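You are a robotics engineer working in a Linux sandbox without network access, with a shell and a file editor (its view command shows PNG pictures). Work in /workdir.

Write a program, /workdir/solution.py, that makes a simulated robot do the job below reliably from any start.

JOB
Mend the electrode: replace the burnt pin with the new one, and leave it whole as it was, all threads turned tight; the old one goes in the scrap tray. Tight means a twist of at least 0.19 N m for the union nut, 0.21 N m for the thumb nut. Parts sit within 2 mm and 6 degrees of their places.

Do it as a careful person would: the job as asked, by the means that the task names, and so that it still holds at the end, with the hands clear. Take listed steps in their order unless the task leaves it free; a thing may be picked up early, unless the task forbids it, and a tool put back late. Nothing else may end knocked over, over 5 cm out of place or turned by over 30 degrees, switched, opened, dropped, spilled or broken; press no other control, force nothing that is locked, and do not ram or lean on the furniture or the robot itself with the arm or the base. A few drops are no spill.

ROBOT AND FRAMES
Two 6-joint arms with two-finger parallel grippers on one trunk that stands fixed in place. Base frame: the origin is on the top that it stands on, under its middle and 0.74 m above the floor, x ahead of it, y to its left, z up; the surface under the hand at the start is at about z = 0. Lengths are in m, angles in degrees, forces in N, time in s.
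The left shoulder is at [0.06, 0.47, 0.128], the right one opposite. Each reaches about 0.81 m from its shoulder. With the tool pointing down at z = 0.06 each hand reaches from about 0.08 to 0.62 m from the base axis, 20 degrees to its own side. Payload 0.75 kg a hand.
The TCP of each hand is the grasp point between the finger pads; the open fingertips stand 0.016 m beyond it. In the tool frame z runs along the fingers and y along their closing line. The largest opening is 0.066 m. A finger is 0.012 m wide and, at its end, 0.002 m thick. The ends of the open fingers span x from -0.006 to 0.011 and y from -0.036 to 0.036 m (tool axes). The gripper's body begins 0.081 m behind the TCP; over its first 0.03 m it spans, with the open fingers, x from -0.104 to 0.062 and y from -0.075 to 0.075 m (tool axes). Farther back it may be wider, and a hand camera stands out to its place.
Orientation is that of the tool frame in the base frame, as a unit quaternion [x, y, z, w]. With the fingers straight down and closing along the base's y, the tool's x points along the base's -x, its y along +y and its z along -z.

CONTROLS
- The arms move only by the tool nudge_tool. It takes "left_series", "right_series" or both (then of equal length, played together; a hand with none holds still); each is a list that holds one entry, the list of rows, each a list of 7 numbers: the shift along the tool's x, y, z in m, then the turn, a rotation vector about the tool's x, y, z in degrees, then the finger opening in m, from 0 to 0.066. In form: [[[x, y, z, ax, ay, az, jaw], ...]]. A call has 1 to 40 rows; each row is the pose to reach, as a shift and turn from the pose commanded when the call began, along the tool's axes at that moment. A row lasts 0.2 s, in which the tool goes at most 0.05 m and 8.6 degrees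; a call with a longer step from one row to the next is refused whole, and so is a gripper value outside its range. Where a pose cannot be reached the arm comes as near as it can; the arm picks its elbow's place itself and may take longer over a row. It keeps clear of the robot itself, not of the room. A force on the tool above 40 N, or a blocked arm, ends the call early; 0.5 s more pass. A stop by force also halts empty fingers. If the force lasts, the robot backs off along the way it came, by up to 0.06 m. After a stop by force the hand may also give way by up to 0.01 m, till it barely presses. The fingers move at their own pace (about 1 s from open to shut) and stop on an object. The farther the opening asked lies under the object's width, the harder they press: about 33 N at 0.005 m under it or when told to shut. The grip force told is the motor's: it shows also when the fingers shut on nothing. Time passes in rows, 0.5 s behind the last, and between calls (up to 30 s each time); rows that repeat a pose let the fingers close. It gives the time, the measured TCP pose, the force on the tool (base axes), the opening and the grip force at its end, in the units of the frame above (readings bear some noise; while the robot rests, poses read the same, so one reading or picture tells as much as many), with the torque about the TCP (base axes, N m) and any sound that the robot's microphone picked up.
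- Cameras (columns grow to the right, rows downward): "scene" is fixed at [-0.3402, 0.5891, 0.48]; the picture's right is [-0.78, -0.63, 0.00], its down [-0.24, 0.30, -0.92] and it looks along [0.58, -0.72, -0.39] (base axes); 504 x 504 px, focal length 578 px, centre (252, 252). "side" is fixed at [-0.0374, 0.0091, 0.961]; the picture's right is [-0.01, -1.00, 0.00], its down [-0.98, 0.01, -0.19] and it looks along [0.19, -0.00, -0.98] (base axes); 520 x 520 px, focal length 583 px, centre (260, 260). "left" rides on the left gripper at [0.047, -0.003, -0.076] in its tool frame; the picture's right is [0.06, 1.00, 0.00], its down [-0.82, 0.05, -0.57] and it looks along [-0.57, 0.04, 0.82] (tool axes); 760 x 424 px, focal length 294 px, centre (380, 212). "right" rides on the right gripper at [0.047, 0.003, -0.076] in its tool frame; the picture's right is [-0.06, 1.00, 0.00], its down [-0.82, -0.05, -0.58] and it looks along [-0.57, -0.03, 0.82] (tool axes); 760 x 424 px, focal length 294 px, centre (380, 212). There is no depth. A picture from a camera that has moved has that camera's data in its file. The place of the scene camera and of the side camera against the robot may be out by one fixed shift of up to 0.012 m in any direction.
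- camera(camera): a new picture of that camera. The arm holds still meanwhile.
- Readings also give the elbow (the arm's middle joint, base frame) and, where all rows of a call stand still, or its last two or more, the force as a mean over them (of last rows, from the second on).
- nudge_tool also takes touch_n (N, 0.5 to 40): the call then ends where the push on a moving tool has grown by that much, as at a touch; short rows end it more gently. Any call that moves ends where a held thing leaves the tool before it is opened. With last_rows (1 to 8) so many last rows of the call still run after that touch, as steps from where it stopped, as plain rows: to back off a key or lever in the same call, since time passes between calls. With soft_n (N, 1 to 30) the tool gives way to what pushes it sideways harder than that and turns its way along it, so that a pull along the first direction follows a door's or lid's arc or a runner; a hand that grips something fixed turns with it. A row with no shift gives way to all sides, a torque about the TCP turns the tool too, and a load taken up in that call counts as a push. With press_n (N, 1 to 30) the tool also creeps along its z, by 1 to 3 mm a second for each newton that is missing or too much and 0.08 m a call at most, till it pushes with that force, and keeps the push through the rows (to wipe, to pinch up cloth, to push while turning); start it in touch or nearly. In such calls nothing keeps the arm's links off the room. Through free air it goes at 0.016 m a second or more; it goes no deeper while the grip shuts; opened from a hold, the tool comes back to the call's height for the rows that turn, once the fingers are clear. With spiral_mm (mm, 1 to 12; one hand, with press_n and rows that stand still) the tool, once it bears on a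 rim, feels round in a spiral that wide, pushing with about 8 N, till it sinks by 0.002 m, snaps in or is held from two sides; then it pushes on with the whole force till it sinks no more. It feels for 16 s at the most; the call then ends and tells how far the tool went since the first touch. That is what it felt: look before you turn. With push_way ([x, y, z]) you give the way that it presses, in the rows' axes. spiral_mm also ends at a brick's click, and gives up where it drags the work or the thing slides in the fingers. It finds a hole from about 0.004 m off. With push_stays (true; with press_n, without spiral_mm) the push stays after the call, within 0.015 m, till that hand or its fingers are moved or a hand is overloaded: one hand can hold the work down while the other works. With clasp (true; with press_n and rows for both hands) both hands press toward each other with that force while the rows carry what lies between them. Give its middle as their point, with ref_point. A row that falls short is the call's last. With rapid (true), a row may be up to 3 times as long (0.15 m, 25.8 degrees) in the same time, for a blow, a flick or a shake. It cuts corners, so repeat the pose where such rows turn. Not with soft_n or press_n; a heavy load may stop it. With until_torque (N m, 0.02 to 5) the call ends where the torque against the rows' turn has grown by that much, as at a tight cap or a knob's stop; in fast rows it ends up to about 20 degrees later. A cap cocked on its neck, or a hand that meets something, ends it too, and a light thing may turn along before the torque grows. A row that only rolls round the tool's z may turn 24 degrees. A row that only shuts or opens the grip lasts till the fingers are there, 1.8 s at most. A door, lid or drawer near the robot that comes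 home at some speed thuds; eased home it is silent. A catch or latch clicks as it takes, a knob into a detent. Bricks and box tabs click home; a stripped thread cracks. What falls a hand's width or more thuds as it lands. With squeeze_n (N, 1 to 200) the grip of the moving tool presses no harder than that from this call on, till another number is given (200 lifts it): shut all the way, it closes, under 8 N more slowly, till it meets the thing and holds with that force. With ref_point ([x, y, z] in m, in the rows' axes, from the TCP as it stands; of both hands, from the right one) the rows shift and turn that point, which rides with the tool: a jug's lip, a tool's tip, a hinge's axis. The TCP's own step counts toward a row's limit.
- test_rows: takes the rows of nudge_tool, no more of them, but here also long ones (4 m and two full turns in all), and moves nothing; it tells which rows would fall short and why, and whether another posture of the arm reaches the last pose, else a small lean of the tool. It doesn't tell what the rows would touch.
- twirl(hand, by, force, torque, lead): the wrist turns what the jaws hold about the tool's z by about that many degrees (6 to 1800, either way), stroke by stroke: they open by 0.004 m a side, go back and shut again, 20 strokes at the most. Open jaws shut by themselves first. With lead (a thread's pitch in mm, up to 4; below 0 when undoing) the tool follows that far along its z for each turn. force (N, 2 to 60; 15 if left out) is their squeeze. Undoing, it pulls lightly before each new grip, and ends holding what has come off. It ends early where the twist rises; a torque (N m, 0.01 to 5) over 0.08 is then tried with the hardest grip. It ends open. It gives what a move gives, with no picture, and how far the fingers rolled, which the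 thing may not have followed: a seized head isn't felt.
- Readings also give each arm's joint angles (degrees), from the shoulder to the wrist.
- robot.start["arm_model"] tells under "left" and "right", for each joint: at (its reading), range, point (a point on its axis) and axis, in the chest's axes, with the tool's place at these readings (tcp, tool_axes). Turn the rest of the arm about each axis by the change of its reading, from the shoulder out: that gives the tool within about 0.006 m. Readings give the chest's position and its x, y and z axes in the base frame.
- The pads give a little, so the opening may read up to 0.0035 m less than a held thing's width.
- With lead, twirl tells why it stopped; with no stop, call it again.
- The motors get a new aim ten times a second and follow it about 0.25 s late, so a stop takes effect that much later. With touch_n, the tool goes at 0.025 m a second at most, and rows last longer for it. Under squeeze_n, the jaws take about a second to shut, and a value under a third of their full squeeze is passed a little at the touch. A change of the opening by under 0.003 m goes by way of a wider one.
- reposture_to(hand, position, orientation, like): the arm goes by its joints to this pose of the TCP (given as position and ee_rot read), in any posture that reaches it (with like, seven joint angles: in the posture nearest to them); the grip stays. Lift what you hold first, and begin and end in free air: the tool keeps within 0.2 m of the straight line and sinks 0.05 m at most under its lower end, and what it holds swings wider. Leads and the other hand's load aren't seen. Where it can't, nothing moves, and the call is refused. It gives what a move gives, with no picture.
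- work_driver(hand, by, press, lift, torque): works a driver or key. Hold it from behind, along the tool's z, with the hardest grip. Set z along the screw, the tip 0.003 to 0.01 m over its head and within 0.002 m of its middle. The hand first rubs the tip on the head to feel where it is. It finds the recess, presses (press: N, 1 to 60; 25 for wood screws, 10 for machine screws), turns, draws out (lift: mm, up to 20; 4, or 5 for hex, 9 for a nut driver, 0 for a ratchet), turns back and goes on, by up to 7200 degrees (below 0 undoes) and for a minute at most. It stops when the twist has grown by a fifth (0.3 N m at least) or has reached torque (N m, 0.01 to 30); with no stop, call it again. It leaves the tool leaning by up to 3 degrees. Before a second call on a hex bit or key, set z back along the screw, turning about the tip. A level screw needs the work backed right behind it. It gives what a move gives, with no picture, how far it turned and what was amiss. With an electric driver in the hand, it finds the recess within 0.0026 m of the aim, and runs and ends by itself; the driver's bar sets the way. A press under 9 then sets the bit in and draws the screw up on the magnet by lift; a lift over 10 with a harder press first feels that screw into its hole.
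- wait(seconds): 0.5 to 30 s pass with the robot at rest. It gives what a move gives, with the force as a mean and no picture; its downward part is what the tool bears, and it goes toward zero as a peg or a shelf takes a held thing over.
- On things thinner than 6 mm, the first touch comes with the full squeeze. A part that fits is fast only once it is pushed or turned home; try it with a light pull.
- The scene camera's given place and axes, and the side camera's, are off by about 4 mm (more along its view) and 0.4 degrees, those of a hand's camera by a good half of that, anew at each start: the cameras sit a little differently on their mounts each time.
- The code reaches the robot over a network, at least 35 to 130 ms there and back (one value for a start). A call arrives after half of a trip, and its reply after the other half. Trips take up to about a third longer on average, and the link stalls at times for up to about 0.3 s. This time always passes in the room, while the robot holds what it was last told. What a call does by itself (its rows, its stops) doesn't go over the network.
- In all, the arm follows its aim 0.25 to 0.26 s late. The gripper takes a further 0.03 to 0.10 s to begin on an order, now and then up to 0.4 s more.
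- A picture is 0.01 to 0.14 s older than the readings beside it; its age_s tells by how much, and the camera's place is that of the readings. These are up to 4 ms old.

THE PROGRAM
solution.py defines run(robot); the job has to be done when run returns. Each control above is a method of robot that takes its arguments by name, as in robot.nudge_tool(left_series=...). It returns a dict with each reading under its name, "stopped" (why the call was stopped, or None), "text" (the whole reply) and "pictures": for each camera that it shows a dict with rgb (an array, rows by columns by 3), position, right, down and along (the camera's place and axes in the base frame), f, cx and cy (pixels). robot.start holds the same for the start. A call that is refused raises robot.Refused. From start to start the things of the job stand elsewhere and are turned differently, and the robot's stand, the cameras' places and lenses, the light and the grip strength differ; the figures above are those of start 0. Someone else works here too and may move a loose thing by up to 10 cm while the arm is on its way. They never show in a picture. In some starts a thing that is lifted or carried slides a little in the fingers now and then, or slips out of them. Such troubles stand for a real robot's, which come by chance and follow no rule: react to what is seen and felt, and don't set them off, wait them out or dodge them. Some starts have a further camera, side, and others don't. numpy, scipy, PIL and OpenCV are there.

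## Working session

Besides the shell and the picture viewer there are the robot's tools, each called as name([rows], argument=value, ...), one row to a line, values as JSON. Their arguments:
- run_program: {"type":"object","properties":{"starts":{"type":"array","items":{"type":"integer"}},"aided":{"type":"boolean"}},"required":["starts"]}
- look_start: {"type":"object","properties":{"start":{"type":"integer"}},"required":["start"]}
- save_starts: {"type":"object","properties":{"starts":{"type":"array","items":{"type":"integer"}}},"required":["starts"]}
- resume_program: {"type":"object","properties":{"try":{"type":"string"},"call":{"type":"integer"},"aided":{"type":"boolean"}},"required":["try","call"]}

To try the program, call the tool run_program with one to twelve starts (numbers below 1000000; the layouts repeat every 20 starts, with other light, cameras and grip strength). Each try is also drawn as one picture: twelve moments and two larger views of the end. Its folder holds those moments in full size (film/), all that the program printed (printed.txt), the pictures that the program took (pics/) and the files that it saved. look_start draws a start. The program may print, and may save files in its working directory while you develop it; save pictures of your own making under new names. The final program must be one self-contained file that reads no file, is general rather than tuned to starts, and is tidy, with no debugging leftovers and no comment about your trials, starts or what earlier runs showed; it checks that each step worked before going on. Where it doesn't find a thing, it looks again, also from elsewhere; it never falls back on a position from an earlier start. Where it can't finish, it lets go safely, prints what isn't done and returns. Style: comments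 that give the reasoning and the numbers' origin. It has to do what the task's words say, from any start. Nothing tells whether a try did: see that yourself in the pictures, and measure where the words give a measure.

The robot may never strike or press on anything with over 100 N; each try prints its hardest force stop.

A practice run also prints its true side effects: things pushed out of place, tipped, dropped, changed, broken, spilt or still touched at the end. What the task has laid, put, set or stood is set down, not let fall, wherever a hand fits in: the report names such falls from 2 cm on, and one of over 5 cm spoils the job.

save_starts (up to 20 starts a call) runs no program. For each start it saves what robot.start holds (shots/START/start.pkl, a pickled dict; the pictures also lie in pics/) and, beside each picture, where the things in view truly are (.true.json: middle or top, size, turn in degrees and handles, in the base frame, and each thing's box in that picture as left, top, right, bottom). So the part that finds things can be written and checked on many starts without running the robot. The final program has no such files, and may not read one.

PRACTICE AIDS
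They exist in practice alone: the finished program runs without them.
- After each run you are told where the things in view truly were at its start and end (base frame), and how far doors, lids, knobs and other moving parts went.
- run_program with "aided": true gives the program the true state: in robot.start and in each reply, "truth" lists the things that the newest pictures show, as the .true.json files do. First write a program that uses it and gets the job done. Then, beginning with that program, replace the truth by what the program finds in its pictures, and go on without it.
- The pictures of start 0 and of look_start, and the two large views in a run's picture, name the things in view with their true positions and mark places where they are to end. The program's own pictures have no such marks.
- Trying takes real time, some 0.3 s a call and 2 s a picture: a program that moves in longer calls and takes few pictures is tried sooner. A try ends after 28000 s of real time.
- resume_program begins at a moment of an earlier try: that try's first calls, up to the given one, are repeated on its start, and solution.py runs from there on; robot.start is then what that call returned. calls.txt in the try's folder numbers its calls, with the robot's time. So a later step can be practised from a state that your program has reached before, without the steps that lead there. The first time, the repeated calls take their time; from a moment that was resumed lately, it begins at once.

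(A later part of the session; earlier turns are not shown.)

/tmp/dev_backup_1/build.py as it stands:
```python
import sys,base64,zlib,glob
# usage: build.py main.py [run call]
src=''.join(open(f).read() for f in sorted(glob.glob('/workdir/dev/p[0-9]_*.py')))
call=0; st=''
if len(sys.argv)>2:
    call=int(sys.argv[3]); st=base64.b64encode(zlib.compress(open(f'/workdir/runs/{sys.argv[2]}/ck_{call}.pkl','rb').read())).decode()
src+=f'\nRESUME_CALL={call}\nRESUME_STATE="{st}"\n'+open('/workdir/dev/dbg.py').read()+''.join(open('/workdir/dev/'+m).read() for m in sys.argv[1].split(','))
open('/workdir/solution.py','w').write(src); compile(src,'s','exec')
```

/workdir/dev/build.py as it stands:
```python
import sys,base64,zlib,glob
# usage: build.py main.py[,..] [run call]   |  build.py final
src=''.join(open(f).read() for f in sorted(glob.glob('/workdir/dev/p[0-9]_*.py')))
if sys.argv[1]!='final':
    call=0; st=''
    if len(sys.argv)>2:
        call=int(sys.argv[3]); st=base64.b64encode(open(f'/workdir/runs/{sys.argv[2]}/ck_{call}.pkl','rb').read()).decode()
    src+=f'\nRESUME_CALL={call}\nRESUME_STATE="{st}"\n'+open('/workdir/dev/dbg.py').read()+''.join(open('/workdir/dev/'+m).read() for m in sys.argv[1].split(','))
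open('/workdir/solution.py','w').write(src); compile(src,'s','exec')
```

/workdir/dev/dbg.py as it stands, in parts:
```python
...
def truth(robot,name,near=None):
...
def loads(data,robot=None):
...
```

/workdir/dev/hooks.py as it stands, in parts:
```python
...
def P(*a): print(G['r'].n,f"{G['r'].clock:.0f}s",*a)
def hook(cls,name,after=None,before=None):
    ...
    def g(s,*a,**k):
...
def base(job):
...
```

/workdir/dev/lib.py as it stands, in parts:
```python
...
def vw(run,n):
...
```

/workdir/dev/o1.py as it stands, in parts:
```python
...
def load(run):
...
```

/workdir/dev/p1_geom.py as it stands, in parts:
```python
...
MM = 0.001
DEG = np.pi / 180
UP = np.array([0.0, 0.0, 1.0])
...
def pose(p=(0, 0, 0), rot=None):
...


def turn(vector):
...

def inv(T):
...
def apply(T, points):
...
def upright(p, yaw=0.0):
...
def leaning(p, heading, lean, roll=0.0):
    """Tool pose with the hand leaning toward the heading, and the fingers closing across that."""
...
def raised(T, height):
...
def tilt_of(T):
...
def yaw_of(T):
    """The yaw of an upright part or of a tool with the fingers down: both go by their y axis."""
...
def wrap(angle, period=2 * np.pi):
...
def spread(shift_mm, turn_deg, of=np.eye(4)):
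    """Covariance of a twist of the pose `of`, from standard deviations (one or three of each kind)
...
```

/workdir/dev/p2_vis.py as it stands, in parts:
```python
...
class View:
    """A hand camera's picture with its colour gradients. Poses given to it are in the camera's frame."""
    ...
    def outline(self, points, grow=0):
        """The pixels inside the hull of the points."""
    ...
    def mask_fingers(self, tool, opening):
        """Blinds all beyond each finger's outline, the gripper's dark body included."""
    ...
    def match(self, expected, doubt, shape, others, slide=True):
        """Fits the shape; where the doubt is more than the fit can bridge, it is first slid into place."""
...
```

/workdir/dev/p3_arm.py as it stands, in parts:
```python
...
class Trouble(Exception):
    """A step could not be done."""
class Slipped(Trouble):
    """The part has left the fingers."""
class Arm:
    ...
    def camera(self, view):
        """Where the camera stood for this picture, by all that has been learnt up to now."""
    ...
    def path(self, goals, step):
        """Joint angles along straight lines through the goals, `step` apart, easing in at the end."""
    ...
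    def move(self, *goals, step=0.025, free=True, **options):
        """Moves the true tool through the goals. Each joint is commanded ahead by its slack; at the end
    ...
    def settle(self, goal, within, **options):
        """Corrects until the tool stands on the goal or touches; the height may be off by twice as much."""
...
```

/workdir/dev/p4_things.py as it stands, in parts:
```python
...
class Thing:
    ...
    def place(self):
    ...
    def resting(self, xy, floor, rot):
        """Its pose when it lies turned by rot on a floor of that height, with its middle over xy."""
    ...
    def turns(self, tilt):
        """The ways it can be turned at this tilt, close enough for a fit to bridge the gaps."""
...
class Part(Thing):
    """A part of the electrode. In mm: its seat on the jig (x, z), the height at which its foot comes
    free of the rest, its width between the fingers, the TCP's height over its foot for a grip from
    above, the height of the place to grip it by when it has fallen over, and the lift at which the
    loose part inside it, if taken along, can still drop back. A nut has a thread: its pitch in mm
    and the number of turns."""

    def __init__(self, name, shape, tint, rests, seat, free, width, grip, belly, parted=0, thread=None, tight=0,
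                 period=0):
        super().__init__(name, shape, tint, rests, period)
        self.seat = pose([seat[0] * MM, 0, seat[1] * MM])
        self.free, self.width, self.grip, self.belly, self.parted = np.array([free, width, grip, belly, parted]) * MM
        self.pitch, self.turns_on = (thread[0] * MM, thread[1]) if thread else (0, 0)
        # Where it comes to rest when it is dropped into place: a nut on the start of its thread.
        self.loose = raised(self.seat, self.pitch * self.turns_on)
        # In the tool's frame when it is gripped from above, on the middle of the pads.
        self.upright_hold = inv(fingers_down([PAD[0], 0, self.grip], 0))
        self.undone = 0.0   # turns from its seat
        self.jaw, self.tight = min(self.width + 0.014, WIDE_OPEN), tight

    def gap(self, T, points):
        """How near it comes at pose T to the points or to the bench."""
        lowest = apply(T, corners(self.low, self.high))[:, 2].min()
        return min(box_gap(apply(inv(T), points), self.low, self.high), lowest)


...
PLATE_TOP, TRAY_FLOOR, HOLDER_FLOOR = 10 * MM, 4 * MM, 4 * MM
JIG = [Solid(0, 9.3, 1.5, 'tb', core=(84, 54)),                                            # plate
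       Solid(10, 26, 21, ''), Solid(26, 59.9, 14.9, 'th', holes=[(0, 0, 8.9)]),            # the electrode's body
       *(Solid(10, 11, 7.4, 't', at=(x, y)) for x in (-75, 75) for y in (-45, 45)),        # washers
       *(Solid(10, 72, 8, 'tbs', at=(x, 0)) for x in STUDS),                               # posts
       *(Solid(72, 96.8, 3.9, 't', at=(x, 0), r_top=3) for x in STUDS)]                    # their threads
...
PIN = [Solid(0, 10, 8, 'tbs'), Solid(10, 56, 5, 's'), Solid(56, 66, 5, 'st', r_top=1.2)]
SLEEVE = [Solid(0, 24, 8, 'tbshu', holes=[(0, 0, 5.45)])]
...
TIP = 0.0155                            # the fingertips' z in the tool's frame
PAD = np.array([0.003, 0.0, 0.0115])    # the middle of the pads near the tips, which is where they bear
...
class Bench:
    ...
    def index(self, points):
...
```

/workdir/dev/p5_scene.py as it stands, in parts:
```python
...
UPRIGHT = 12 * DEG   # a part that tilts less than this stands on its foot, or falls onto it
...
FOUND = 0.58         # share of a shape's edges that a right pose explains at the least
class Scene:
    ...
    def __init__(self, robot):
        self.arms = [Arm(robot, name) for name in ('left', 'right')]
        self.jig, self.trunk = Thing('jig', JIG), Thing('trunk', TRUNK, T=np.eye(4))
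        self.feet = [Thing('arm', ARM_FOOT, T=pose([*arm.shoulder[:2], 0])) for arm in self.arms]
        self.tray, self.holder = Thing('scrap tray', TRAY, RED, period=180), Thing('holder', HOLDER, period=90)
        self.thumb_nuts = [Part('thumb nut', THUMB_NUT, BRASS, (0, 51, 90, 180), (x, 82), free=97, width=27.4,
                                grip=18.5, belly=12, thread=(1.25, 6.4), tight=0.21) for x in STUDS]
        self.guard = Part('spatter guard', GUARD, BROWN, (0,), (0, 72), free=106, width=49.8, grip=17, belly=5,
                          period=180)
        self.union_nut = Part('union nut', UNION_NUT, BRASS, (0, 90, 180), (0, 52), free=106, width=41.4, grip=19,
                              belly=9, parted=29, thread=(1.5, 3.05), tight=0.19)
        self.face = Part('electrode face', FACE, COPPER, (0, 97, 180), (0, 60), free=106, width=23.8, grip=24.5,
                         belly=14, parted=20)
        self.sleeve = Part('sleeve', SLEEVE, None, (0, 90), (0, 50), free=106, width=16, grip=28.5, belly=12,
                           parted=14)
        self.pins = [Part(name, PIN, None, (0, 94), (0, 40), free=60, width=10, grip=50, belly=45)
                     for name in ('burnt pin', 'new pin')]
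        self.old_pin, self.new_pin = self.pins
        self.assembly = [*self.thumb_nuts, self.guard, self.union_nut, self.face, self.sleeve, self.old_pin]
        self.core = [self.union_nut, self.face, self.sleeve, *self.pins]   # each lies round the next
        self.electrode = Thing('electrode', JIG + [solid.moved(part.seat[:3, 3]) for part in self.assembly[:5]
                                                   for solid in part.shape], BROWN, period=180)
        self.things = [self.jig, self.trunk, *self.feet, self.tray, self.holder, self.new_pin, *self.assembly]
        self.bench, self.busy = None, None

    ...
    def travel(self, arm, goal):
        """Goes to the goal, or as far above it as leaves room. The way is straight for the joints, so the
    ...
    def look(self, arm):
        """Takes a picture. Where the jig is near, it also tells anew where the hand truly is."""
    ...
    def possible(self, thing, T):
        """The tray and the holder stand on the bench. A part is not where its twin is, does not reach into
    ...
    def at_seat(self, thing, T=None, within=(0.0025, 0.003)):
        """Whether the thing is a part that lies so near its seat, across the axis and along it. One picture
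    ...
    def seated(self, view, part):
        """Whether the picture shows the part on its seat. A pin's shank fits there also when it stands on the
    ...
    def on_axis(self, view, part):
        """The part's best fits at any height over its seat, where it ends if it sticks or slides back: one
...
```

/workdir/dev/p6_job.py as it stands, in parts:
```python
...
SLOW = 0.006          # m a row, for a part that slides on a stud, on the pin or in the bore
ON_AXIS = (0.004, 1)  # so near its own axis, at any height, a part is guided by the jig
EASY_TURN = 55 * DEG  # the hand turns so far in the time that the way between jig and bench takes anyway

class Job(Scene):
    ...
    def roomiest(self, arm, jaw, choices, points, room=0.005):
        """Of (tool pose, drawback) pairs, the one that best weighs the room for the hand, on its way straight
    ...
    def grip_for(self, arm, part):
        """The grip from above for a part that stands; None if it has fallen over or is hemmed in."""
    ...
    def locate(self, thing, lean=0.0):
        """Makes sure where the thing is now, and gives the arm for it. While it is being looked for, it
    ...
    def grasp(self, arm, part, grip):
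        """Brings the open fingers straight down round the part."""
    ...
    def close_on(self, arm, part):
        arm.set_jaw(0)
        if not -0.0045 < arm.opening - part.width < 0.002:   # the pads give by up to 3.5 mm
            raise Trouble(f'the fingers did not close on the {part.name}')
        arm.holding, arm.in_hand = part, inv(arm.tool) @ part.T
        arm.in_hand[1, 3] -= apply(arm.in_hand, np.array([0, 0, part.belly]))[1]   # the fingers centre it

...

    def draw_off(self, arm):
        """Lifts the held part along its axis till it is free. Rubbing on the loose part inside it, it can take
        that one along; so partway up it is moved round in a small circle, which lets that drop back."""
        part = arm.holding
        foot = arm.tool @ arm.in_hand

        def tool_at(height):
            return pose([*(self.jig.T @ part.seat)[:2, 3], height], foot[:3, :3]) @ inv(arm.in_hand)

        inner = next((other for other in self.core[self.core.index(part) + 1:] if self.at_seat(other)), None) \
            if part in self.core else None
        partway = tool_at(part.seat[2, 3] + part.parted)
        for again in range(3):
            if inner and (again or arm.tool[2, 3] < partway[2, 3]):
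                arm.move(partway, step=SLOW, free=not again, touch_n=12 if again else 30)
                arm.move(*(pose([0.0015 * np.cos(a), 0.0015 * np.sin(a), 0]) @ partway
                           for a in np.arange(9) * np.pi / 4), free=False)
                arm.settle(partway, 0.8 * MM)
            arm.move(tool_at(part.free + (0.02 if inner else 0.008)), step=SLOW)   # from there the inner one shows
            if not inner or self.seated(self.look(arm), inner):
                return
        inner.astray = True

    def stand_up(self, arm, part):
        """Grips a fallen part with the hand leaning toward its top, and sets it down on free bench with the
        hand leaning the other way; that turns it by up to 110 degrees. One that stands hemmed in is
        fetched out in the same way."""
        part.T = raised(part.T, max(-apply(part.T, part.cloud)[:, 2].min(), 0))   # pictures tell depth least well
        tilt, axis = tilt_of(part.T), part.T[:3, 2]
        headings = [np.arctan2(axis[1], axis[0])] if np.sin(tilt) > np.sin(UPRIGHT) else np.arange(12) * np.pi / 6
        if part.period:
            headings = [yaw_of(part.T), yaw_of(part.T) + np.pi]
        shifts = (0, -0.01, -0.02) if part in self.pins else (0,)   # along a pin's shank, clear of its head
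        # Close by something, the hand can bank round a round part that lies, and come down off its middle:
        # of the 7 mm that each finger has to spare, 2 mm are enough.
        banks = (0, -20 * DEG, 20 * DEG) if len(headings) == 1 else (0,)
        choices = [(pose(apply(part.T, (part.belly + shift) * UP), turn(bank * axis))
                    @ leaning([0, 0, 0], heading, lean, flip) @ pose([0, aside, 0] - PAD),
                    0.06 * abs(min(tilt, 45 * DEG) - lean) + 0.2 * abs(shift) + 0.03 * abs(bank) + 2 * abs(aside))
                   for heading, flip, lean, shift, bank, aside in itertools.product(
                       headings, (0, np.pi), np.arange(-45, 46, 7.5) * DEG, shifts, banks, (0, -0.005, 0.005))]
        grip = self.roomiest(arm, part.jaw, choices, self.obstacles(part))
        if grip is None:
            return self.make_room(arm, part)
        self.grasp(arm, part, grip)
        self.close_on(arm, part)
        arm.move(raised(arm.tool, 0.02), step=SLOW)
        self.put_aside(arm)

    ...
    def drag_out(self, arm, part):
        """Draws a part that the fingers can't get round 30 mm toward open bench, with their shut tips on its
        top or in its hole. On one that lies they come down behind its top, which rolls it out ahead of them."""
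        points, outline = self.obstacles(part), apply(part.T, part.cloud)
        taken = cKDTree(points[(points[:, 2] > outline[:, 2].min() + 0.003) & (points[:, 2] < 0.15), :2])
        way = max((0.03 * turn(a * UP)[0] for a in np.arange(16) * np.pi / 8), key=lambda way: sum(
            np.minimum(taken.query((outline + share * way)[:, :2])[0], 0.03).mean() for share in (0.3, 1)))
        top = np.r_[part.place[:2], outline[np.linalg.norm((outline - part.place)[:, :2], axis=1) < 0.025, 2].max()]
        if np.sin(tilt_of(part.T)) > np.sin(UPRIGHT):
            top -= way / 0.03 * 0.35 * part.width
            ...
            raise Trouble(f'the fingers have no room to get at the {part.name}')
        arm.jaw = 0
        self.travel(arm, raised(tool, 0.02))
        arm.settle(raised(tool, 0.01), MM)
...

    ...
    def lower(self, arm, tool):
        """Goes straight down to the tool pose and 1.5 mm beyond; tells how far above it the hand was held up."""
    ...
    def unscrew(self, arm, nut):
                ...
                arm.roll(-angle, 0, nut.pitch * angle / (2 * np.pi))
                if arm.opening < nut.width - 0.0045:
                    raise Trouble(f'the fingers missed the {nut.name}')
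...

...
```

```bash
cd /workdir && python3 - <<'E'
import re
def sub(f,a,b):
    s=open(f).read(); assert s.count(a)==1,(f,a,s.count(a)); open(f,'w').write(s.replace(a,b))
f='dev/p6_job.py'; s=open(f).read()
i=s.index('    def draw_off'); j=s.index('    def stand_up')
new='''    def draw_off(self, arm):
        """Lifts the held part along its axis till it is free. Rubbing on the loose part inside it, it can take
        that one along; so it goes up in stages, and after each round in a small circle, which lets that drop back."""
        part = arm.holding
        foot = arm.tool @ arm.in_hand

        def lift(height, **options):
            # Where the part has slid back, the fingers shut on what is inside it, and would pull that out.
            if arm.opening < part.width - GIVE:
                raise Slipped(f'the {part.name} slipped back out of the {arm.name} hand')
            tool = pose([*(self.jig.T @ part.seat)[:2, 3], height], foot[:3, :3]) @ inv(arm.in_hand)
            arm.move(tool, step=SLOW, **options)
            return tool

        inner = next((other for other in self.core[self.core.index(part) + 1:] if self.at_seat(other)), None) \\
            if part in self.core else None
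        stages = np.arange(part.seat[2, 3] + STAGE, self.old_pin.seat[2, 3] + PIN[1].z1, STAGE) if inner else ()
        for again in range(3):
            for height in stages:
                if again or height > foot[2, 3]:
                    tool = lift(height, free=not again, touch_n=12 if again else 30)
                    arm.move(*(pose([0.0015 * np.cos(a), 0.0015 * np.sin(a), 0]) @ tool
                               for a in np.arange(9) * np.pi / 4), free=False)
                    arm.settle(tool, 0.8 * MM)
            lift(part.free + (0.02 if inner else 0.008))   # from there the inner one shows
            if not inner or self.seated(view := self.look(arm), inner):
                return
            # A pin that is not straight under the sleeve sits cocked in the bore: coming down would knock it out.
            if inner in self.pins and next(self.on_axis(view, inner)).share < FOUND:
                break
        inner.astray = True

'''
open(f,'w').write(s[:i]+new+s[j:])
sub(f,"EASY_TURN = 55 * DEG ","STAGE = 0.014         # m: a pin that is lifted so far has its head still 6 mm deep in the bore\nGIVE = 0.0045         # m that the opening may read under a held part's width: the task's 3.5 mm, and 1 to spare\nEASY_TURN = 55 * DEG ")
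sub(f,"if not -0.0045 < arm.opening - part.width < 0.002:   # the pads give by up to 3.5 mm","if not -GIVE < arm.opening - part.width < 0.002:")
sub(f,"if arm.opening < nut.width - 0.0045:","if arm.opening < nut.width - GIVE:")
sub(f,"""        top = np.r_[part.place[:2], outline[np.linalg.norm((outline - part.place)[:, :2], axis=1) < 0.025, 2].max()]
""","""        spot, axis = part.place, part.T[:3, 2]
        if part in self.pins:   # drawn lengthwise out of a gap, it is taken 20 mm nearer to the end that leads
            spot = spot + axis * (axis @ way) * 2 / 3
        top = np.r_[spot[:2], outline[np.linalg.norm((outline - spot)[:, :2], axis=1) < 0.025, 2].max()]
""")
f='dev/p4_things.py'
sub(f,'''from
    above, the height of the place to grip it by when it has fallen over, and the lift at which the
    loose part inside it, if taken along, can still drop back. A nut has a thread: its pitch in mm
    and the number of turns."""''','''from
    above, and the height of the place to grip it by when it has fallen over. A nut has a thread: its
    pitch in mm and the number of turns."""''')
sub(f,'''belly, parted=0, thread=None, tight=0,
                 period=0):''','''belly, thread=None, tight=0, period=0):''')
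sub(f,"self.free, self.width, self.grip, self.belly, self.parted = np.array([free, width, grip, belly, parted]) * MM","self.free, self.width, self.grip, self.belly = np.array([free, width, grip, belly]) * MM")
f='dev/p5_scene.py'
sub(f,"belly=9, parted=29, thread","belly=9, thread")
sub(f,"belly=14, parted=20)","belly=14)")
sub(f,"""belly=12,
                           parted=14)""","belly=12)")
E
grep -n parted dev/p*.py; ls -t /tmp/*.py | head -12; grep -n "=====" runs/043_start213/dev.txt | head -9
```

```text
/tmp/lift2.py
/tmp/lift.py
/tmp/h2.py
/tmp/h.py
/tmp/g.py
/tmp/carry2.py
/tmp/carry.py
/tmp/yaws.py
/tmp/l.py
/tmp/d.py
/tmp/b.py
/tmp/c.py
7:15 31s ===== 0 locate new pin
14:23 58s ===== 1 lay_aside thumb nut
35:69 177s ===== 2 lay_aside thumb nut
52:106 283s ===== 3 lay_aside spatter guard
62:120 314s ===== 4 lay_aside union nut
78:162 408s ===== 5 lay_aside electrode face
88:180 446s ===== 6 lay_aside sleeve
98:198 484s ===== 7 scrap burnt pin
110:216 528s ===== 8 install new pin
```

```bash
cd /workdir && cat /tmp/h2.py; cat dev/lib.py | head -40
```

```text
import sys,json,re; sys.path.insert(0,'/workdir/dev')
from lib import *
import collections
res=collections.defaultdict(list)
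for f in sorted(glob.glob('/workdir/runs/04[3]_*/dev.txt')+glob.glob('/workdir/runs/03[46]_*/dev.txt')):
    run=f.split('/')[-2]
    ck=sorted(glob.glob(f'/workdir/runs/{run}/ck_*.pkl'))[0]; job=loads(open(ck,'rb').read())[0]
    for l in open(f):
        m=re.match(r'(\d+) \d+s seated True [\d.]+ \d+ (.*?) at \[(.*?)\]',l)
        if not m: continue
        d=vw(run,m.group(1)); view=mkview(d)
        job.things=job.things[:len(d['things'])]
        for t,(n,T) in zip(job.things,d['things']): t.T=T
        arm=job.arms[d['arm']=='right']; view.arm=arm; arm.camera=lambda v,c=d['camera']:c
        if d['holding']: job.things[d['holding']].T=d['camera']@inv(d['lens'])@d['in_hand']
        p=np.array(m.group(3).split(),float)/1000
        part=min((t for t in job.things if t.name==m.group(2)),key=lambda t:np.linalg.norm(apply(d['base']@job.jig.T@t.seat,t.middle)-p))
        seat=job.jig.T@part.seat
        fits=[job.fit(view,part,raised(seat,h),spread([.7,.7,3],[3,3,1],seat),False) for h in (0,.014,.02)]
        res[m.group(2)+(' held' if d['holding'] else '')].append((round(max([o.share-fits[0].share for o in fits[1:] if not job.at_seat(part,o.T)],default=-1),2),bool(job.seated(view,part))))
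for k,v in res.items(): print(k,len(v),sorted(v)[-4:],sum(not b for _,b in v))
import pickle,sys,glob
import numpy as np
for f in sorted(glob.glob('/workdir/dev/p[0-9]_*.py')): exec(open(f).read())
RESUME_CALL=0
exec(open('/workdir/dev/dbg.py').read())
def vw(run,n):
    return loads(open(f'/workdir/runs/{run}/v_{n}.pkl','rb').read())
def vlist(run): return sorted(int(f.split('_')[-1][:-4]) for f in glob.glob(f'/workdir/runs/{run}/v_*.pkl'))
def log(run): return pickle.load(open(f'/workdir/runs/{run}/log.pkl','rb'))
def mkview(d):
    w=View(dict(rgb=d['rgb'],f=d['f'],cx=380,cy=212)); w.mask_fingers(inv(d['lens']),d['opening']); return w
def crop(view,items,c,half=70,sc=3,label=''):
    im=cv2.resize(view.rgb[...,::-1],None,fx=sc,fy=sc,interpolation=cv2.INTER_CUBIC)
    for k,(shape,T) in enumerate(items):
        P,_=view.visible_edges(T,shape,[o for j,o in enumerate(items) if j!=k])
        for u in view.project(apply(T,P)): cv2.circle(im,tuple(((u+.5)*sc-.5).round().astype(int).tolist()),1,[(0,255,0),(255,0,255),(255,255,0),(0,255,255)][k%4],-1)
    im=np.pad(im,((half*sc*2,)*2,(half*sc*2,)*2,(0,0))); u,v=(np.clip(c,-half,[760+half,424+half]).astype(int)+2*half)*sc
    im=im[v-half*sc:v+half*sc,u-half*sc:u+half*sc].copy(); cv2.putText(im,str(label),(3,14),0,.5,(0,255,255))
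    return im
def sheet(ims,cols,name='/tmp/m.png'):
    ims=list(ims)
    while len(ims)%cols: ims.append(ims[0]*0)
    cv2.imwrite(name,np.vstack([np.hstack(ims[i:i+cols]) for i in range(0,len(ims),cols)]))
```

```bash
cd /workdir && cat /tmp/h.py; cat /tmp/g.py | head -40
```

```text
import sys,json,re; sys.path.insert(0,'/workdir/dev')
from lib import *
np.set_printoptions(precision=2)
def heights(view,camera,jigT,shape,seat,others,label):
    out=[]
    for h in (0,6,12,18,24,30):
        T=raised(jigT@seat,h*MM)
        fit=view.match(inv(camera)@T,spread([0.7,0.7,3],[3,3,1],T),shape,[(s,inv(camera)@P) for s,P in others],False)
        z=((camera@fit.T)-jigT@seat)[2,3]*1000
        out.append(f'{z:5.1f}:{fit.share:.2f}/{fit.score:4.1f}')
    print(label,' '.join(out))
SH={'burnt pin':(PIN,40),'sleeve':(SLEEVE,50),'electrode face':(FACE,60)}
# the failed picture
d=json.load(open('/workdir/runs/044_start219/pics/225_right.json')); rgb=cv2.imread('/workdir/runs/044_start219/pics/225_right.png')[...,::-1].copy()
view=View(dict(rgb=rgb,f=d['f'],cx=d['cx'],cy=d['cy']))
cam=pose(d['position'],np.c_[d['right'],d['down'],d['along']]); jigT=upright([.15,0,0],-np.pi/2)
ref=vw('043_start209',180); view.mask_fingers(inv(ref['lens']),0.015)
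fit=view.match(inv(cam)@jigT,spread(12,4),JIG,()); fit=view.match(fit.T,spread(2,1),JIG,()); print('jig',fit.share); cam=jigT@inv(fit.T)
sl=cam@inv(ref['lens'])@ref['in_hand']; f2=view.match(inv(cam)@sl,spread(3,2),SLEEVE,()); sl=cam@f2.T; print('sleeve',f2.share,sl[:3,3]*1000)
heights(view,cam,jigT,PIN,pose([0,0,.04]),[(JIG,jigT),(SLEEVE,sl)],'BAD 219')
for f in sorted(glob.glob('/workdir/runs/04[3]_*/dev.txt')+glob.glob('/workdir/runs/03[46]_*/dev.txt')):
    run=f.split('/')[-2]
    for l in open(f):
        m=re.match(r'(\d+) \d+s seated (\w+) [\d.]+ \d+ (burnt pin)',l)
        if m:
            d=vw(run,m.group(1)); view=mkview(d); th=dict(d['things'])
            heights(view,d['camera'],th['jig'],PIN,pose([0,0,.04]),[(JIG,th['jig']),(SLEEVE,d['camera']@inv(d['lens'])@d['in_hand'])],f'{run[-8:]} {m.group(2)}')
import sys; sys.path.insert(0,'/workdir/dev')
from lib import *
run='043_start213'
cks=sorted(int(f.split('_')[-1][:-4]) for f in glob.glob(f'/workdir/runs/{run}/ck_*.pkl'))
job,k,jig=loads(open(f'/workdir/runs/{run}/ck_{cks[12]}.pkl','rb').read()); print(job.plan[k][0],job.plan[k][1].name)
y=min((np.pi/2,-np.pi/2),key=lambda y:abs(wrap(y-yaw_of(job.jig.T)))); B=inv(upright([*jig[:2],0],y)@inv(job.jig.T))
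arm=job.arms[1]; g=job.guard
for yy in (-0.14,-0.149,-0.155,-0.165):
    g.T=B@upright([0.039,yy,0],y); print(yy,job.grip_for(arm,g) is not None)
```

```bash
cd /workdir && cat > /tmp/k.py <<'E'
import sys,json,re; sys.path.insert(0,'/workdir/dev')
from lib import *
np.set_printoptions(precision=2)
job,k,jig=loads(open('/workdir/runs/043_start213/ck_198.pkl','rb').read())
y=min((np.pi/2,-np.pi/2),key=lambda y:abs(wrap(y-yaw_of(job.jig.T)))); B=inv(upright([*jig[:2],0],y)@inv(job.jig.T))
ref=vw('043_start209',180); arm=job.arms[1]
for f in ('044_start219/pics/225','045_start239/pics/253','045_start239/pics/263','045_start239/pics/273'):
    d=json.load(open(f'/workdir/runs/{f}_right.json')); rgb=cv2.imread(f'/workdir/runs/{f}_right.png')[...,::-1].copy()
    view=View(dict(rgb=rgb,f=d['f'],cx=d['cx'],cy=d['cy']))
    cam=B@pose(d['position'],np.c_[d['right'],d['down'],d['along']]); jigT=job.jig.T
    view.mask_fingers(inv(ref['lens']),0.015)
    fit=view.match(inv(cam)@jigT,spread(12,4),JIG,()); fit=view.match(fit.T,spread(2,1),JIG,()); cam=jigT@inv(fit.T)
    sl=cam@inv(ref['lens'])@ref['in_hand']; f2=view.match(inv(cam)@sl,spread(3,2),SLEEVE,()); job.sleeve.T=cam@f2.T
    view.arm=arm; arm.camera=lambda v,c=cam:c
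    print(f,'jig',round(fit.share,2),'sleeve',(inv(B)@job.sleeve.T)[:3,3]*1000,'seated',job.seated(view,job.old_pin),[(round(x.share,2),x.count,round(tilt_of(x.T)/DEG),(inv(B)@x.T)[:3,3]*1000) for x in job.on_axis(view,job.old_pin)])
# room for the fingers at a pin that lies in the gap
job,k,jig=loads(open('/workdir/runs/043_start213/ck_198.pkl','rb').read())
class Got(Exception): pass
def tr(arm,tool): raise Got(tool)
job.travel=tr; pin=job.old_pin
for side in (1,-1):
  arm=job.arms[side<0]
  for x in (0.135,0.146,0.154,0.165):
    for yy in (0.03,0.04):
      for yaw in (9,171,-20,200):
        pin.T=B@pin.resting(np.array([x,side*yy]),PLATE_TOP,turn(side*yaw*DEG*UP)@turn([0,94*DEG,0]))
        if not job.possible(pin,pin.T): continue
        how='grip'
        def dr(arm,part,f=Job.drag_out):
            global how; how='drag'; f(job,arm,part)
        job.drag_out=dr
        def gr(arm,part,grip): raise Got(grip)
        job.grasp=gr
        try: job.stand_up(arm,pin)
        except Got as g: T=inv(B)@g.args[0]; print(side,x,yy,yaw,how,apply(T,np.array([0,0,TIP]))*1000,'lean',round(180-tilt_of(T)/DEG))
        except Trouble as t: print(side,x,yy,yaw,t)
E
time python3 /tmp/k.py
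```

```text
044_start219/pics/225 jig 0.69 sleeve [145.65  -0.47 121.12] seated False [(np.float64(0.78), 92, 4, array([148.75,  -0.84,  58.25])), (np.float64(0.78), 103, 12, array([154.27,   0.02,  39.38])), (np.float64(0.5), 57, 20, array([138.92,  -0.25,  49.15]))]
045_start239/pics/253 jig 0.67 sleeve [150.52  -1.38 124.7 ] seated False [(np.float64(0.35), 98, 1, array([149.34,   0.38,  50.12])), (np.float64(0.41), 85, 9, array([154.98,  -0.66,  39.57])), (np.float64(0.48), 112, 22, array([160.54,   7.9 ,  55.44]))]
045_start239/pics/263 jig 0.69 sleeve [151.39  -2.94 106.5 ] seated False [(np.float64(0.26), 84, 6, array([149.72,   0.18,  39.23])), (np.float64(0.35), 92, 11, array([145.71,   1.87,  58.96])), (np.float64(0.46), 75, 19, array([162.41,   4.93,  41.06]))]
045_start239/pics/273 jig 0.7 sleeve [151.71   1.32 124.49] seated False [(np.float64(0.27), 107, 5, array([149.18,   0.45,  56.75])), (np.float64(0.47), 85, 18, array([153.71,  -0.21,  37.94])), (np.float64(0.51), 68, 22, array([162.72,  -0.88,  48.98]))]
1 0.135 0.03 9 drag [122.43  28.76  46.22] lean 0
1 0.135 0.03 171 grip [127.06  31.26  12.29] lean 15
1 0.135 0.03 200 drag [122.01  26.33  40.82] lean 0
1 0.135 0.04 9 grip [132.02  33.8   15.56] lean 25
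1 0.135 0.04 171 grip [137.28  39.64  13.53] lean 23
1 0.135 0.04 -20 grip [131.54  41.26  14.22] lean 22
1 0.135 0.04 200 grip [138.7   35.12  14.89] lean 25
1 0.146 0.03 9 the fingers have no room to get at the burnt pin
1 0.146 0.03 171 drag [159.15  26.66  47.72] lean 30
1 0.146 0.03 -20 drag [128.07  34.    46.22] lean 0
1 0.146 0.03 200 drag [158.86  35.16  47.72] lean 30
1 0.146 0.04 9 drag [127.43  35.45  46.22] lean 0
1 0.146 0.04 171 drag [159.42  38.    47.72] lean 30
1 0.146 0.04 -20 the fingers have no room to get at the burnt pin
1 0.146 0.04 200 drag [158.06  47.52  47.72] lean 30
1 0.154 0.03 9 the fingers have no room to get at the burnt pin
1 0.154 0.03 171 drag [167.15  26.66  47.72] lean 30
1 0.154 0.03 -20 the fingers have no room to get at the burnt pin
1 0.154 0.03 200 drag [166.86  35.16  47.72] lean 30
1 0.154 0.04 9 grip [161.85  36.18  14.03] lean 38
1 0.154 0.04 171 grip [157.91  44.44  15.42] lean 38
1 0.154 0.04 -20 the fingers have no room to get at the burnt pin
1 0.154 0.04 200 drag [166.06  47.52  47.72] lean 30
1 0.165 0.03 9 grip [172.57  31.2   12.83] lean 22
1 0.165 0.03 171 grip [169.12  34.41  14.81] lean 30
1 0.165 0.03 -20 drag [176.15  23.43  42.32] lean 30
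1 0.165 0.04 9 grip [162.21  39.56  14.73] lean 38
1 0.165 0.04 171 grip [168.34  39.47  14.81] lean 30
1 0.165 0.04 -20 grip [173.64  42.18  13.41] lean 30
1 0.165 0.04 200 grip [168.46  41.26  14.22] lean 22
-1 0.135 0.03 9 drag [120.88 -29.31  46.22] lean 0
-1 0.135 0.03 171 grip [127.06 -31.26  12.29] lean 15
-1 0.135 0.03 200 drag [118.73 -25.18  40.82] lean 0
-1 0.135 0.04 9 grip [132.02 -33.8   15.56] lean 25
-1 0.135 0.04 171 grip [137.28 -39.64  13.53] lean 22
-1 0.135 0.04 -20 grip [124.04 -38.67  12.13] lean 15
-1 0.135 0.04 200 grip [138.7  -35.12  14.89] lean 25
-1 0.146 0.03 9 the fingers have no room to get at the burnt pin
-1 0.146 0.03 171 drag [157.35 -26.21  47.72] lean 30
-1 0.146 0.03 -20 drag [127.87 -33.91  46.22] lean 0
-1 0.146 0.03 200 drag [158.81 -35.75  47.72] lean 30
-1 0.146 0.04 9 drag [128.36 -35.6   46.22] lean 0
-1 0.146 0.04 171 drag [159.45 -37.2   47.72] lean 30
-1 0.146 0.04 -20 the fingers have no room to get at the burnt pin
-1 0.146 0.04 200 drag [157.15 -46.57  47.72] lean 30
-1 0.154 0.03 9 the fingers have no room to get at the burnt pin
-1 0.154 0.03 171 drag [165.35 -26.21  47.72] lean 30
-1 0.154 0.03 -20 the fingers have no room to get at the burnt pin
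-1 0.154 0.03 200 drag [166.81 -35.75  47.72] lean 30
-1 0.154 0.04 9 grip [162.06 -36.21  13.41] lean 30
-1 0.154 0.04 171 grip [157.91 -44.44  15.42] lean 38
-1 0.154 0.04 -20 drag [142.23 -46.21  47.72] lean 30
-1 0.154 0.04 200 drag [165.15 -46.57  47.72] lean 30
-1 0.165 0.03 9 grip [172.57 -31.2   12.83] lean 22
-1 0.165 0.03 171 grip [169.12 -34.41  14.81] lean 30
-1 0.165 0.03 -20 drag [177.06 -22.48  42.32] lean 30
-1 0.165 0.04 9 grip [162.21 -39.56  14.73] lean 38
-1 0.165 0.04 171 grip [168.34 -39.47  14.81] lean 30
-1 0.165 0.04 -20 grip [173.64 -42.18  13.41] lean 30
-1 0.165 0.04 200 grip [168.46 -41.26  14.22] lean 23
real	6m21.844s
user	6m19.167s
sys	0m0.151s
```

```bash
cd /workdir && python3 - <<'E'
f='dev/p6_job.py'; s=open(f).read()
i=s.index('        way = max((0.03 * turn'); j=s.index('        arm.jaw = 0\n        self.travel(arm, raised(tool, 0.02))')
new='''        ways = sorted((0.03 * turn(a * UP)[0] for a in np.arange(16) * np.pi / 8), key=lambda way: -sum(
            np.minimum(taken.query((outline + share * way)[:, :2])[0], 0.03).mean() for share in (0.3, 1)))
        for way in ways[:8]:
            spot, axis = part.place, part.T[:3, 2]
            if part in self.pins:   # drawn lengthwise out of a gap, it is taken 22 mm nearer to the end that leads
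                spot = spot + axis * (axis @ way) * 0.75
            top = np.r_[spot[:2], outline[np.linalg.norm((outline - spot)[:, :2], axis=1) < 0.025, 2].max()]
            if np.sin(tilt_of(part.T)) > np.sin(UPRIGHT):
                top -= way / 0.03 * 0.35 * part.width
            tool = self.roomiest(arm, 0, [
                (leaning(top, heading, lean) @ pose([-PAD[0], 0, -TIP]), 0.02 * abs(lean))
                for heading in np.arange(12) * np.pi / 6 for lean in (0, 30 * DEG, -30 * DEG)], points)
            if tool is not None:
                break
        else:
            raise Trouble(f'the fingers have no room to get at the {part.name}')
'''
open(f,'w').write(s[:i]+new+s[j:])
E
cat > /tmp/k2.py <<'E'
import sys,json,re; sys.path.insert(0,'/workdir/dev')
from lib import *
np.set_printoptions(precision=1)
job,k,jig=loads(open('/workdir/runs/043_start213/ck_198.pkl','rb').read())
y=min((np.pi/2,-np.pi/2),key=lambda y:abs(wrap(y-yaw_of(job.jig.T)))); B=inv(upright([*jig[:2],0],y)@inv(job.jig.T))
class Got(Exception): pass
def tr(arm,tool): raise Got(tool,sys._getframe(1).f_locals['way'])
job.travel=tr; pin=job.old_pin; arm=job.arms[0]
for x,yy,yaw in ((.146,.03,9),(.146,.04,-20),(.154,.03,9),(.154,.03,-20),(.154,.04,-20),(.146,.04,9),(.146,.04,171),(.146,.03,200)):
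    pin.T=B@pin.resting(np.array([x,yy]),PLATE_TOP,turn(yaw*DEG*UP)@turn([0,94*DEG,0]))
    try: job.drag_out(arm,pin)
    except Got as g: T=inv(B)@raised(g.args[0],-.02); print(x,yy,yaw,apply(T,np.array([0,0,TIP]))*1000,'lean',round(180-tilt_of(T)/DEG),'way',inv(B)[:3,:3]@g.args[1]*1000)
    except Trouble as t: print(x,yy,yaw,t)
E
time timeout 100 python3 /tmp/k2.py
cat > dev/t_lift.py <<'E'
# dev: draw the sleeve off with the axis wrong on purpose, and put it back
def main(robot,job,first):
    part=job.sleeve; arm=job.locate(part); grip=job.grip_for(arm,part)
    job.grasp(arm,part,grip); job.close_on(arm,part); good=arm.in_hand.copy(); down=arm.tool
    for off in OFFS:
        arm.in_hand=pose([off[0]*MM,off[1]*MM,0])@good
        P('--- offset',off); job.draw_off(arm); P('astray',job.old_pin.astray,truth(robot,'burnt pin'))
        if job.old_pin.astray: break
        arm.in_hand=good.copy()
        arm.settle(raised(down,0.06),0.4*MM); P('lower',job.lower(arm,down))
    P('DONE')
E
echo "OFFS=[(0,2),(2,0),(0,-2),(-2,0),(0,3),(3,0),(0,-3),(-3,0)]" > dev/t_o.py
python3 dev/build.py hooks.py,t_o.py,t_lift.py 043_start213 180
```

```text
0.146 0.03 9 [127.2  27.1  26.2] lean 0 way [-28.2  10.1   0. ]
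0.146 0.04 -20 [128.7  49.4  24.7] lean 30 way [-30.   -1.4   0. ]
0.154 0.03 9 [169.5  31.7  22.3] lean 30 way [27.1 12.8  0. ]
0.154 0.03 -20 [167.3  22.6  22.3] lean 30 way [30.   1.4  0. ]
0.154 0.04 -20 [169.2  33.4  22.3] lean 30 way [ 28.2 -10.1   0. ]
0.146 0.04 9 [125.   35.1  26.2] lean 0 way [-30.   -1.4   0. ]
0.146 0.04 171 [161.8  37.6  27.7] lean 30 way [ 28.2 -10.1   0. ]
0.146 0.03 200 [161.2  36.   27.7] lean 30 way [27.1 12.8  0. ]
real	0m6.163s
user	0m5.195s
sys	0m0.217s
```

resume_program(try="043_start213", call=180, aided=true)

```text
start 213: the program ran to its end; ended at 486 s after 20 calls; force stops 0; side effects: nutel sleeve is still touched; picture: runs/046_start213/film.png
truly, at the start (base frame, m): new pin middle [0.21, -0.19, 0.037], turned -90.0 degrees; copper electrode face middle [0.15, 0.0, 0.074], turned -90.0 degrees; spatter guard middle [0.15, 0.0, 0.077], turned -90.0 degrees; union nut middle [0.15, 0.0, 0.061], turned -90.0 degrees; thumb nut middle [0.15, 0.058, 0.091], turned -90.0 degrees; thumb nut middle [0.15, -0.058, 0.091], turned -90.0 degrees; burnt pin middle [0.15, 0.0, 0.073], turned -90.0 degrees; scrap tray top [0.21, 0.26, 0.004], turned -87.0 degrees; leaflet middle [0.358, -0.111, 0.133], turned -97.0 degrees; scrap tray middle [0.21, 0.26, 0.014], turned -87.0 degrees
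truly, at the end (base frame, m): new pin middle [0.21, -0.19, 0.037], turned -90.0 degrees; insulating sleeve middle [0.15, -0.002, 0.138], turned -90.0 degrees; copper electrode face middle [0.09, -0.185, 0.014], turned -91.0 degrees; spatter guard middle [0.01, -0.168, 0.005], turned -90.0 degrees; union nut middle [0.139, -0.151, 0.009], turned 96.0 degrees; thumb nut middle [0.185, 0.139, 0.009], turned -137.0 degrees; thumb nut middle [0.078, -0.124, 0.009], turned -169.0 degrees; burnt pin middle [0.156, 0.027, 0.022], turned -133.0 degrees; scrap tray top [0.21, 0.26, 0.004], turned -87.0 degrees; leaflet middle [0.358, -0.111, 0.133], turned -97.0 degrees; scrap tray middle [0.21, 0.26, 0.014], turned -87.0 degrees
0 retries; 0 searches; 200 486s astray True {'name': 'burnt pin', 'centre': [0.158, 0.026, 0.022], 'siz | 200 486s DONE | real 129 cpu 2
```

```bash
cd /workdir && cat runs/046_start213/dev.txt | cut -c1-220; python3 - <<'E'
import pickle,numpy as np
np.set_printoptions(precision=1,suppress=True)
for n,name,k,r in pickle.load(open('runs/046_start213/log.pkl','rb')):
    if 'right_position' in r: print(n,name,len(k.get('right_series',[[]])[0]),np.array(r['right_position'])*1000,round(r['right_opening']*1000,1),r['right_force'],r['stopped'])
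    else: print(n,name)
E
ls runs/046_start213/pics runs/046_start213/film; cp dev/final_v5.txt solution.py
```

```text
182 450s sight right 0.75 484 [-0.1 -0.1  0. ]
182 450s measure True 0.77 71 sleeve at [150.7  -0.1  62.3] tilt 0.1 err [ 0.7 -0.1  0.3] true tilt 0 yaw -90.0 moved [ 0.6 -0.1  0.3]
185 457s closed right sleeve 14.8 yaw 0 lean 0 belly [ 3.4  0.  17.2]
185 457s --- offset (0, 2)
200 486s sight right 0.78 465 [ 0.1  0.1 -0. ]
200 486s seated False 0.29 105 burnt pin at [146.6  -0.   90.8] tilt 4.2 err [-11.4 -26.   68.8] true tilt 89 yaw -103.0
200 486s astray True {'name': 'burnt pin', 'centre': [0.158, 0.026, 0.022], 'size': [0.016, 0.016, 0.066], 'yaw': -103.0, 'tilt': 89, 'foot_top_z': [0.011, 0.033]}
200 486s DONE
real 129 cpu 2
181 nudge_tool 17 [158.2  -6.9 120. ] 66.1 [-0.7, -3.0, -2.1] None
182 camera
183 nudge_tool 4 [160.1  -6.9 119.2] 30.1 [2.0, 6.4, -0.6] None
184 nudge_tool 11 [160.3  -8.3  78. ] 30.1 [-1.6, -6.3, -2.8] None
185 nudge_tool 2 [160.7  -8.1  78. ] 14.8 [2.3, 6.9, 1.0] None
186 nudge_tool 8 [160.9  -8.7  88.5] 14.8 [1.2, 2.6, -3.0] None
187 nudge_tool 12 [160.8  -9.2  92.1] 14.8 [0.8, 1.1, -2.1] None
188 nudge_tool 4 [160.8  -9.1  92.6] 14.8 [1.7, 6.1, -2.2] None
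189 nudge_tool 4 [160.7  -9.1  92.1] 14.8 [1.3, 3.4, -1.2] None
190 nudge_tool 4 [160.6  -9.2  92.1] 14.8 [3.2, 10.9, -0.1] None
191 nudge_tool 8 [160.5  -9.5 102.8] 14.8 [2.0, 6.2, -5.0] None
192 nudge_tool 12 [160.2  -9.9 108.6] 14.8 [-1.1, -5.8, -3.3] None
193 nudge_tool 4 [160.4 -10.1 107.5] 14.8 [2.4, 7.3, -1.8] None
194 nudge_tool 4 [160.3 -10.2 107.6] 14.8 [0.5, 1.3, 1.0] None
195 nudge_tool 4 [160.4 -10.2 105.9] 14.8 [0.3, 2.5, -0.4] None
196 nudge_tool 8 [160.6 -10.1 120.1] 14.8 [0.1, 0.2, -0.4] None
197 nudge_tool 12 [160.  -10.7 117.1] 14.8 [-1.9, -7.3, -4.6] None
198 nudge_tool 4 [160.  -10.2 120.8] 14.8 [0.1, -3.4, -2.5] None
199 nudge_tool 11 [160.1  -9.7 153.5] 14.8 [2.0, 9.2, 2.8] None
200 camera
runs/046_start213/film:
00_0s.png
01_28s.png
02_58s.png
03_84s.png
04_112s.png
05_143s.png
06_175s.png
07_223s.png
08_281s.png
09_348s.png
10_408s.png
11_486s.png

runs/046_start213/pics:
219_right.json
219_right.png
221_right.json
221_right.png
241_right.json
241_right.png
```

```bash
cd /workdir && cat > dev/t_lift.py <<'E'
# dev: draw the sleeve off with the axis wrong on purpose, and put it back
def main(robot,job,first):
    part=job.sleeve; arm=job.locate(part); grip=job.grip_for(arm,part)
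    job.grasp(arm,part,grip); job.close_on(arm,part); good=arm.in_hand.copy(); down=arm.tool
    def tr(s,r,b,*g,**k):
        robot.camera(camera='right'); p=truth(robot,'burnt pin'); q=truth(robot,'sleeve')
        P('move',len(g),'pin',p and (p['centre'],p['tilt']),'sleeve',q and (q['centre'],q['tilt']),'model',(base(job)@arm.tool@good)[:3,3]*1000)
    hook(Arm,'move',tr)
    for off in OFFS:
        arm.in_hand=pose([off[0]*MM,off[1]*MM,0])@good
        P('--- offset',off); job.draw_off(arm); P('astray',job.old_pin.astray,truth(robot,'burnt pin'))
        if job.old_pin.astray: break
        arm.in_hand=good.copy()
        arm.settle(raised(down,0.06),0.4*MM); P('lower',job.lower(arm,down))
    P('DONE')
E
echo "OFFS=[(0,2)]" > dev/t_o.py
python3 dev/build.py hooks.py,t_o.py,t_lift.py 043_start213 180
```

```text
(no output)
```

resume_program(try="043_start213", call=180, aided=true)

```text
start 213: the program ran to its end; ended at 499 s after 45 calls; force stops 0; side effects: nutel sleeve is still touched; picture: runs/047_start213/film.png
truly, at the start (base frame, m): new pin middle [0.21, -0.19, 0.037], turned -90.0 degrees; copper electrode face middle [0.15, 0.0, 0.074], turned -90.0 degrees; spatter guard middle [0.15, 0.0, 0.077], turned -90.0 degrees; union nut middle [0.15, 0.0, 0.061], turned -90.0 degrees; thumb nut middle [0.15, 0.058, 0.091], turned -90.0 degrees; thumb nut middle [0.15, -0.058, 0.091], turned -90.0 degrees; burnt pin middle [0.15, 0.0, 0.073], turned -90.0 degrees; scrap tray top [0.21, 0.26, 0.004], turned -87.0 degrees; leaflet middle [0.358, -0.111, 0.133], turned -97.0 degrees; scrap tray middle [0.21, 0.26, 0.014], turned -87.0 degrees
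truly, at the end (base frame, m): new pin middle [0.21, -0.19, 0.037], turned -90.0 degrees; insulating sleeve middle [0.15, 0.001, 0.062], turned -90.0 degrees; copper electrode face middle [0.09, -0.185, 0.014], turned -91.0 degrees; spatter guard middle [0.01, -0.168, 0.005], turned -90.0 degrees; union nut middle [0.139, -0.151, 0.009], turned 96.0 degrees; thumb nut middle [0.185, 0.139, 0.009], turned -137.0 degrees; thumb nut middle [0.078, -0.124, 0.009], turned -169.0 degrees; burnt pin middle [0.15, 0.001, 0.073], turned -97.0 degrees; scrap tray top [0.21, 0.26, 0.004], turned -87.0 degrees; leaflet middle [0.358, -0.111, 0.133], turned -97.0 degrees; scrap tray middle [0.21, 0.26, 0.014], turned -87.0 degrees
0 retries; 0 searches; 225 499s lower -3.22265608897615e-05 | 225 499s DONE | real 186 cpu 3
```

```bash
cd /workdir && grep -v sight $(ls -d runs/* | tail -1)/dev.txt | cut -c1-200
```

```text
182 450s measure True 0.72 80 sleeve at [151.7  -0.3  62.8] tilt 0.3 err [ 1.7 -0.3  0.8] true tilt 0 yaw -90.0 moved [ 1.6 -0.4  0.8]
184 456s closed right sleeve 14.8 yaw 0 lean 0 belly [ 2.8  0.  16.6]
184 456s --- offset (0, 2)
186 458s move 1 pin ([0.15, -0.001, 0.074], 1) sleeve ([0.15, -0.001, 0.072], 0) model [151.4  -0.8  60.8]
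188 461s move 9 pin ([0.15, -0.001, 0.077], 2) sleeve ([0.15, -0.001, 0.076], 1) model [151.5  -0.9  64.4]
190 463s move 1 pin ([0.15, -0.001, 0.077], 2) sleeve ([0.15, -0.001, 0.076], 1) model [151.5  -0.9  64.5]
192 464s move 1 pin ([0.15, -0.001, 0.077], 2) sleeve ([0.15, -0.001, 0.076], 0) model [151.5  -1.   64.5]
194 466s move 1 pin ([0.15, -0.001, 0.077], 2) sleeve ([0.15, -0.001, 0.076], 1) model [151.5  -1.   64.5]
196 467s move 1 pin ([0.15, -0.001, 0.077], 2) sleeve ([0.15, -0.001, 0.076], 1) model [151.4  -1.1  64.4]
198 469s move 1 pin ([0.15, -0.001, 0.078], 2) sleeve ([0.15, -0.001, 0.076], 1) model [151.4  -1.2  64.6]
200 471s move 1 pin ([0.149, -0.002, 0.089], 3) sleeve ([0.149, -0.002, 0.087], 2) model [150.8  -2.2  76.5]
202 474s move 9 pin ([0.149, -0.002, 0.091], 3) sleeve ([0.149, -0.002, 0.09], 1) model [150.7  -2.1  78.3]
204 477s move 1 pin ([0.146, -0.004, 0.093], 1) sleeve ([0.146, -0.004, 0.102], 1) model [147.1  -4.3  91.5]
206 480s move 9 pin ([0.148, -0.003, 0.093], 0) sleeve ([0.148, -0.003, 0.104], 1) model [149.4  -4.1  93.2]
208 482s move 1 pin ([0.148, -0.004, 0.093], 2) sleeve ([0.148, -0.005, 0.102], 1) model [149.   -4.7  91.4]
210 483s move 1 pin ([0.148, -0.002, 0.093], 1) sleeve ([0.148, -0.002, 0.103], 1) model [149.2  -2.2  92.5]
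212 484s move 1 pin ([0.149, -0.001, 0.073], 3) sleeve ([0.148, -0.002, 0.103], 2) model [149.4  -2.3  92.6]
214 486s move 1 pin ([0.149, -0.002, 0.073], 4) sleeve ([0.148, -0.003, 0.104], 1) model [149.4  -3.4  92.6]
216 487s move 1 pin ([0.149, -0.001, 0.073], 2) sleeve ([0.149, -0.002, 0.103], 2) model [149.7  -1.7  92.5]
218 490s move 1 pin ([0.15, 0.0, 0.073], 0) sleeve ([0.149, -0.002, 0.137], 1) model [150.   -1.8 125.6]
219 490s seated True 0.62 94 burnt pin at [150.2   0.3  90.3] tilt 1.1 err [ 0.2  0.3 17.3] true tilt 0 yaw -99.0
219 490s astray False {'name': 'burnt pin', 'centre': [0.15, 0.0, 0.073], 'size': [0.016, 0.016, 0.066], 'yaw': -99.0, 'tilt': 0, 'foot_top_z': [0.04, 0.106]}
221 492s move 1 pin ([0.15, 0.0, 0.073], 0) sleeve ([0.15, 0.0, 0.121], 1) model [151.6  -0.  110.6]
222 STOPPED stopped in row 14 (right hand): the force on the tool changed by as much as was asked; the
223 496s move 1 pin ([0.15, -0.001, 0.074], 1) sleeve ([0.15, -0.001, 0.071], 1) model [151.3  -0.6  60.3]
225 499s move 1 pin ([0.15, 0.001, 0.073], 1) sleeve ([0.15, 0.001, 0.062], 1) model [151.7   0.7  50.8]
225 499s lower -3.22265608897615e-05 entry miss [-0.  0.] end miss [-0.1 -0.7  0. ] F [-1.1, -6.8, 0.8]
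225 499s lower -3.22265608897615e-05
225 499s DONE
real 186 cpu 3
```

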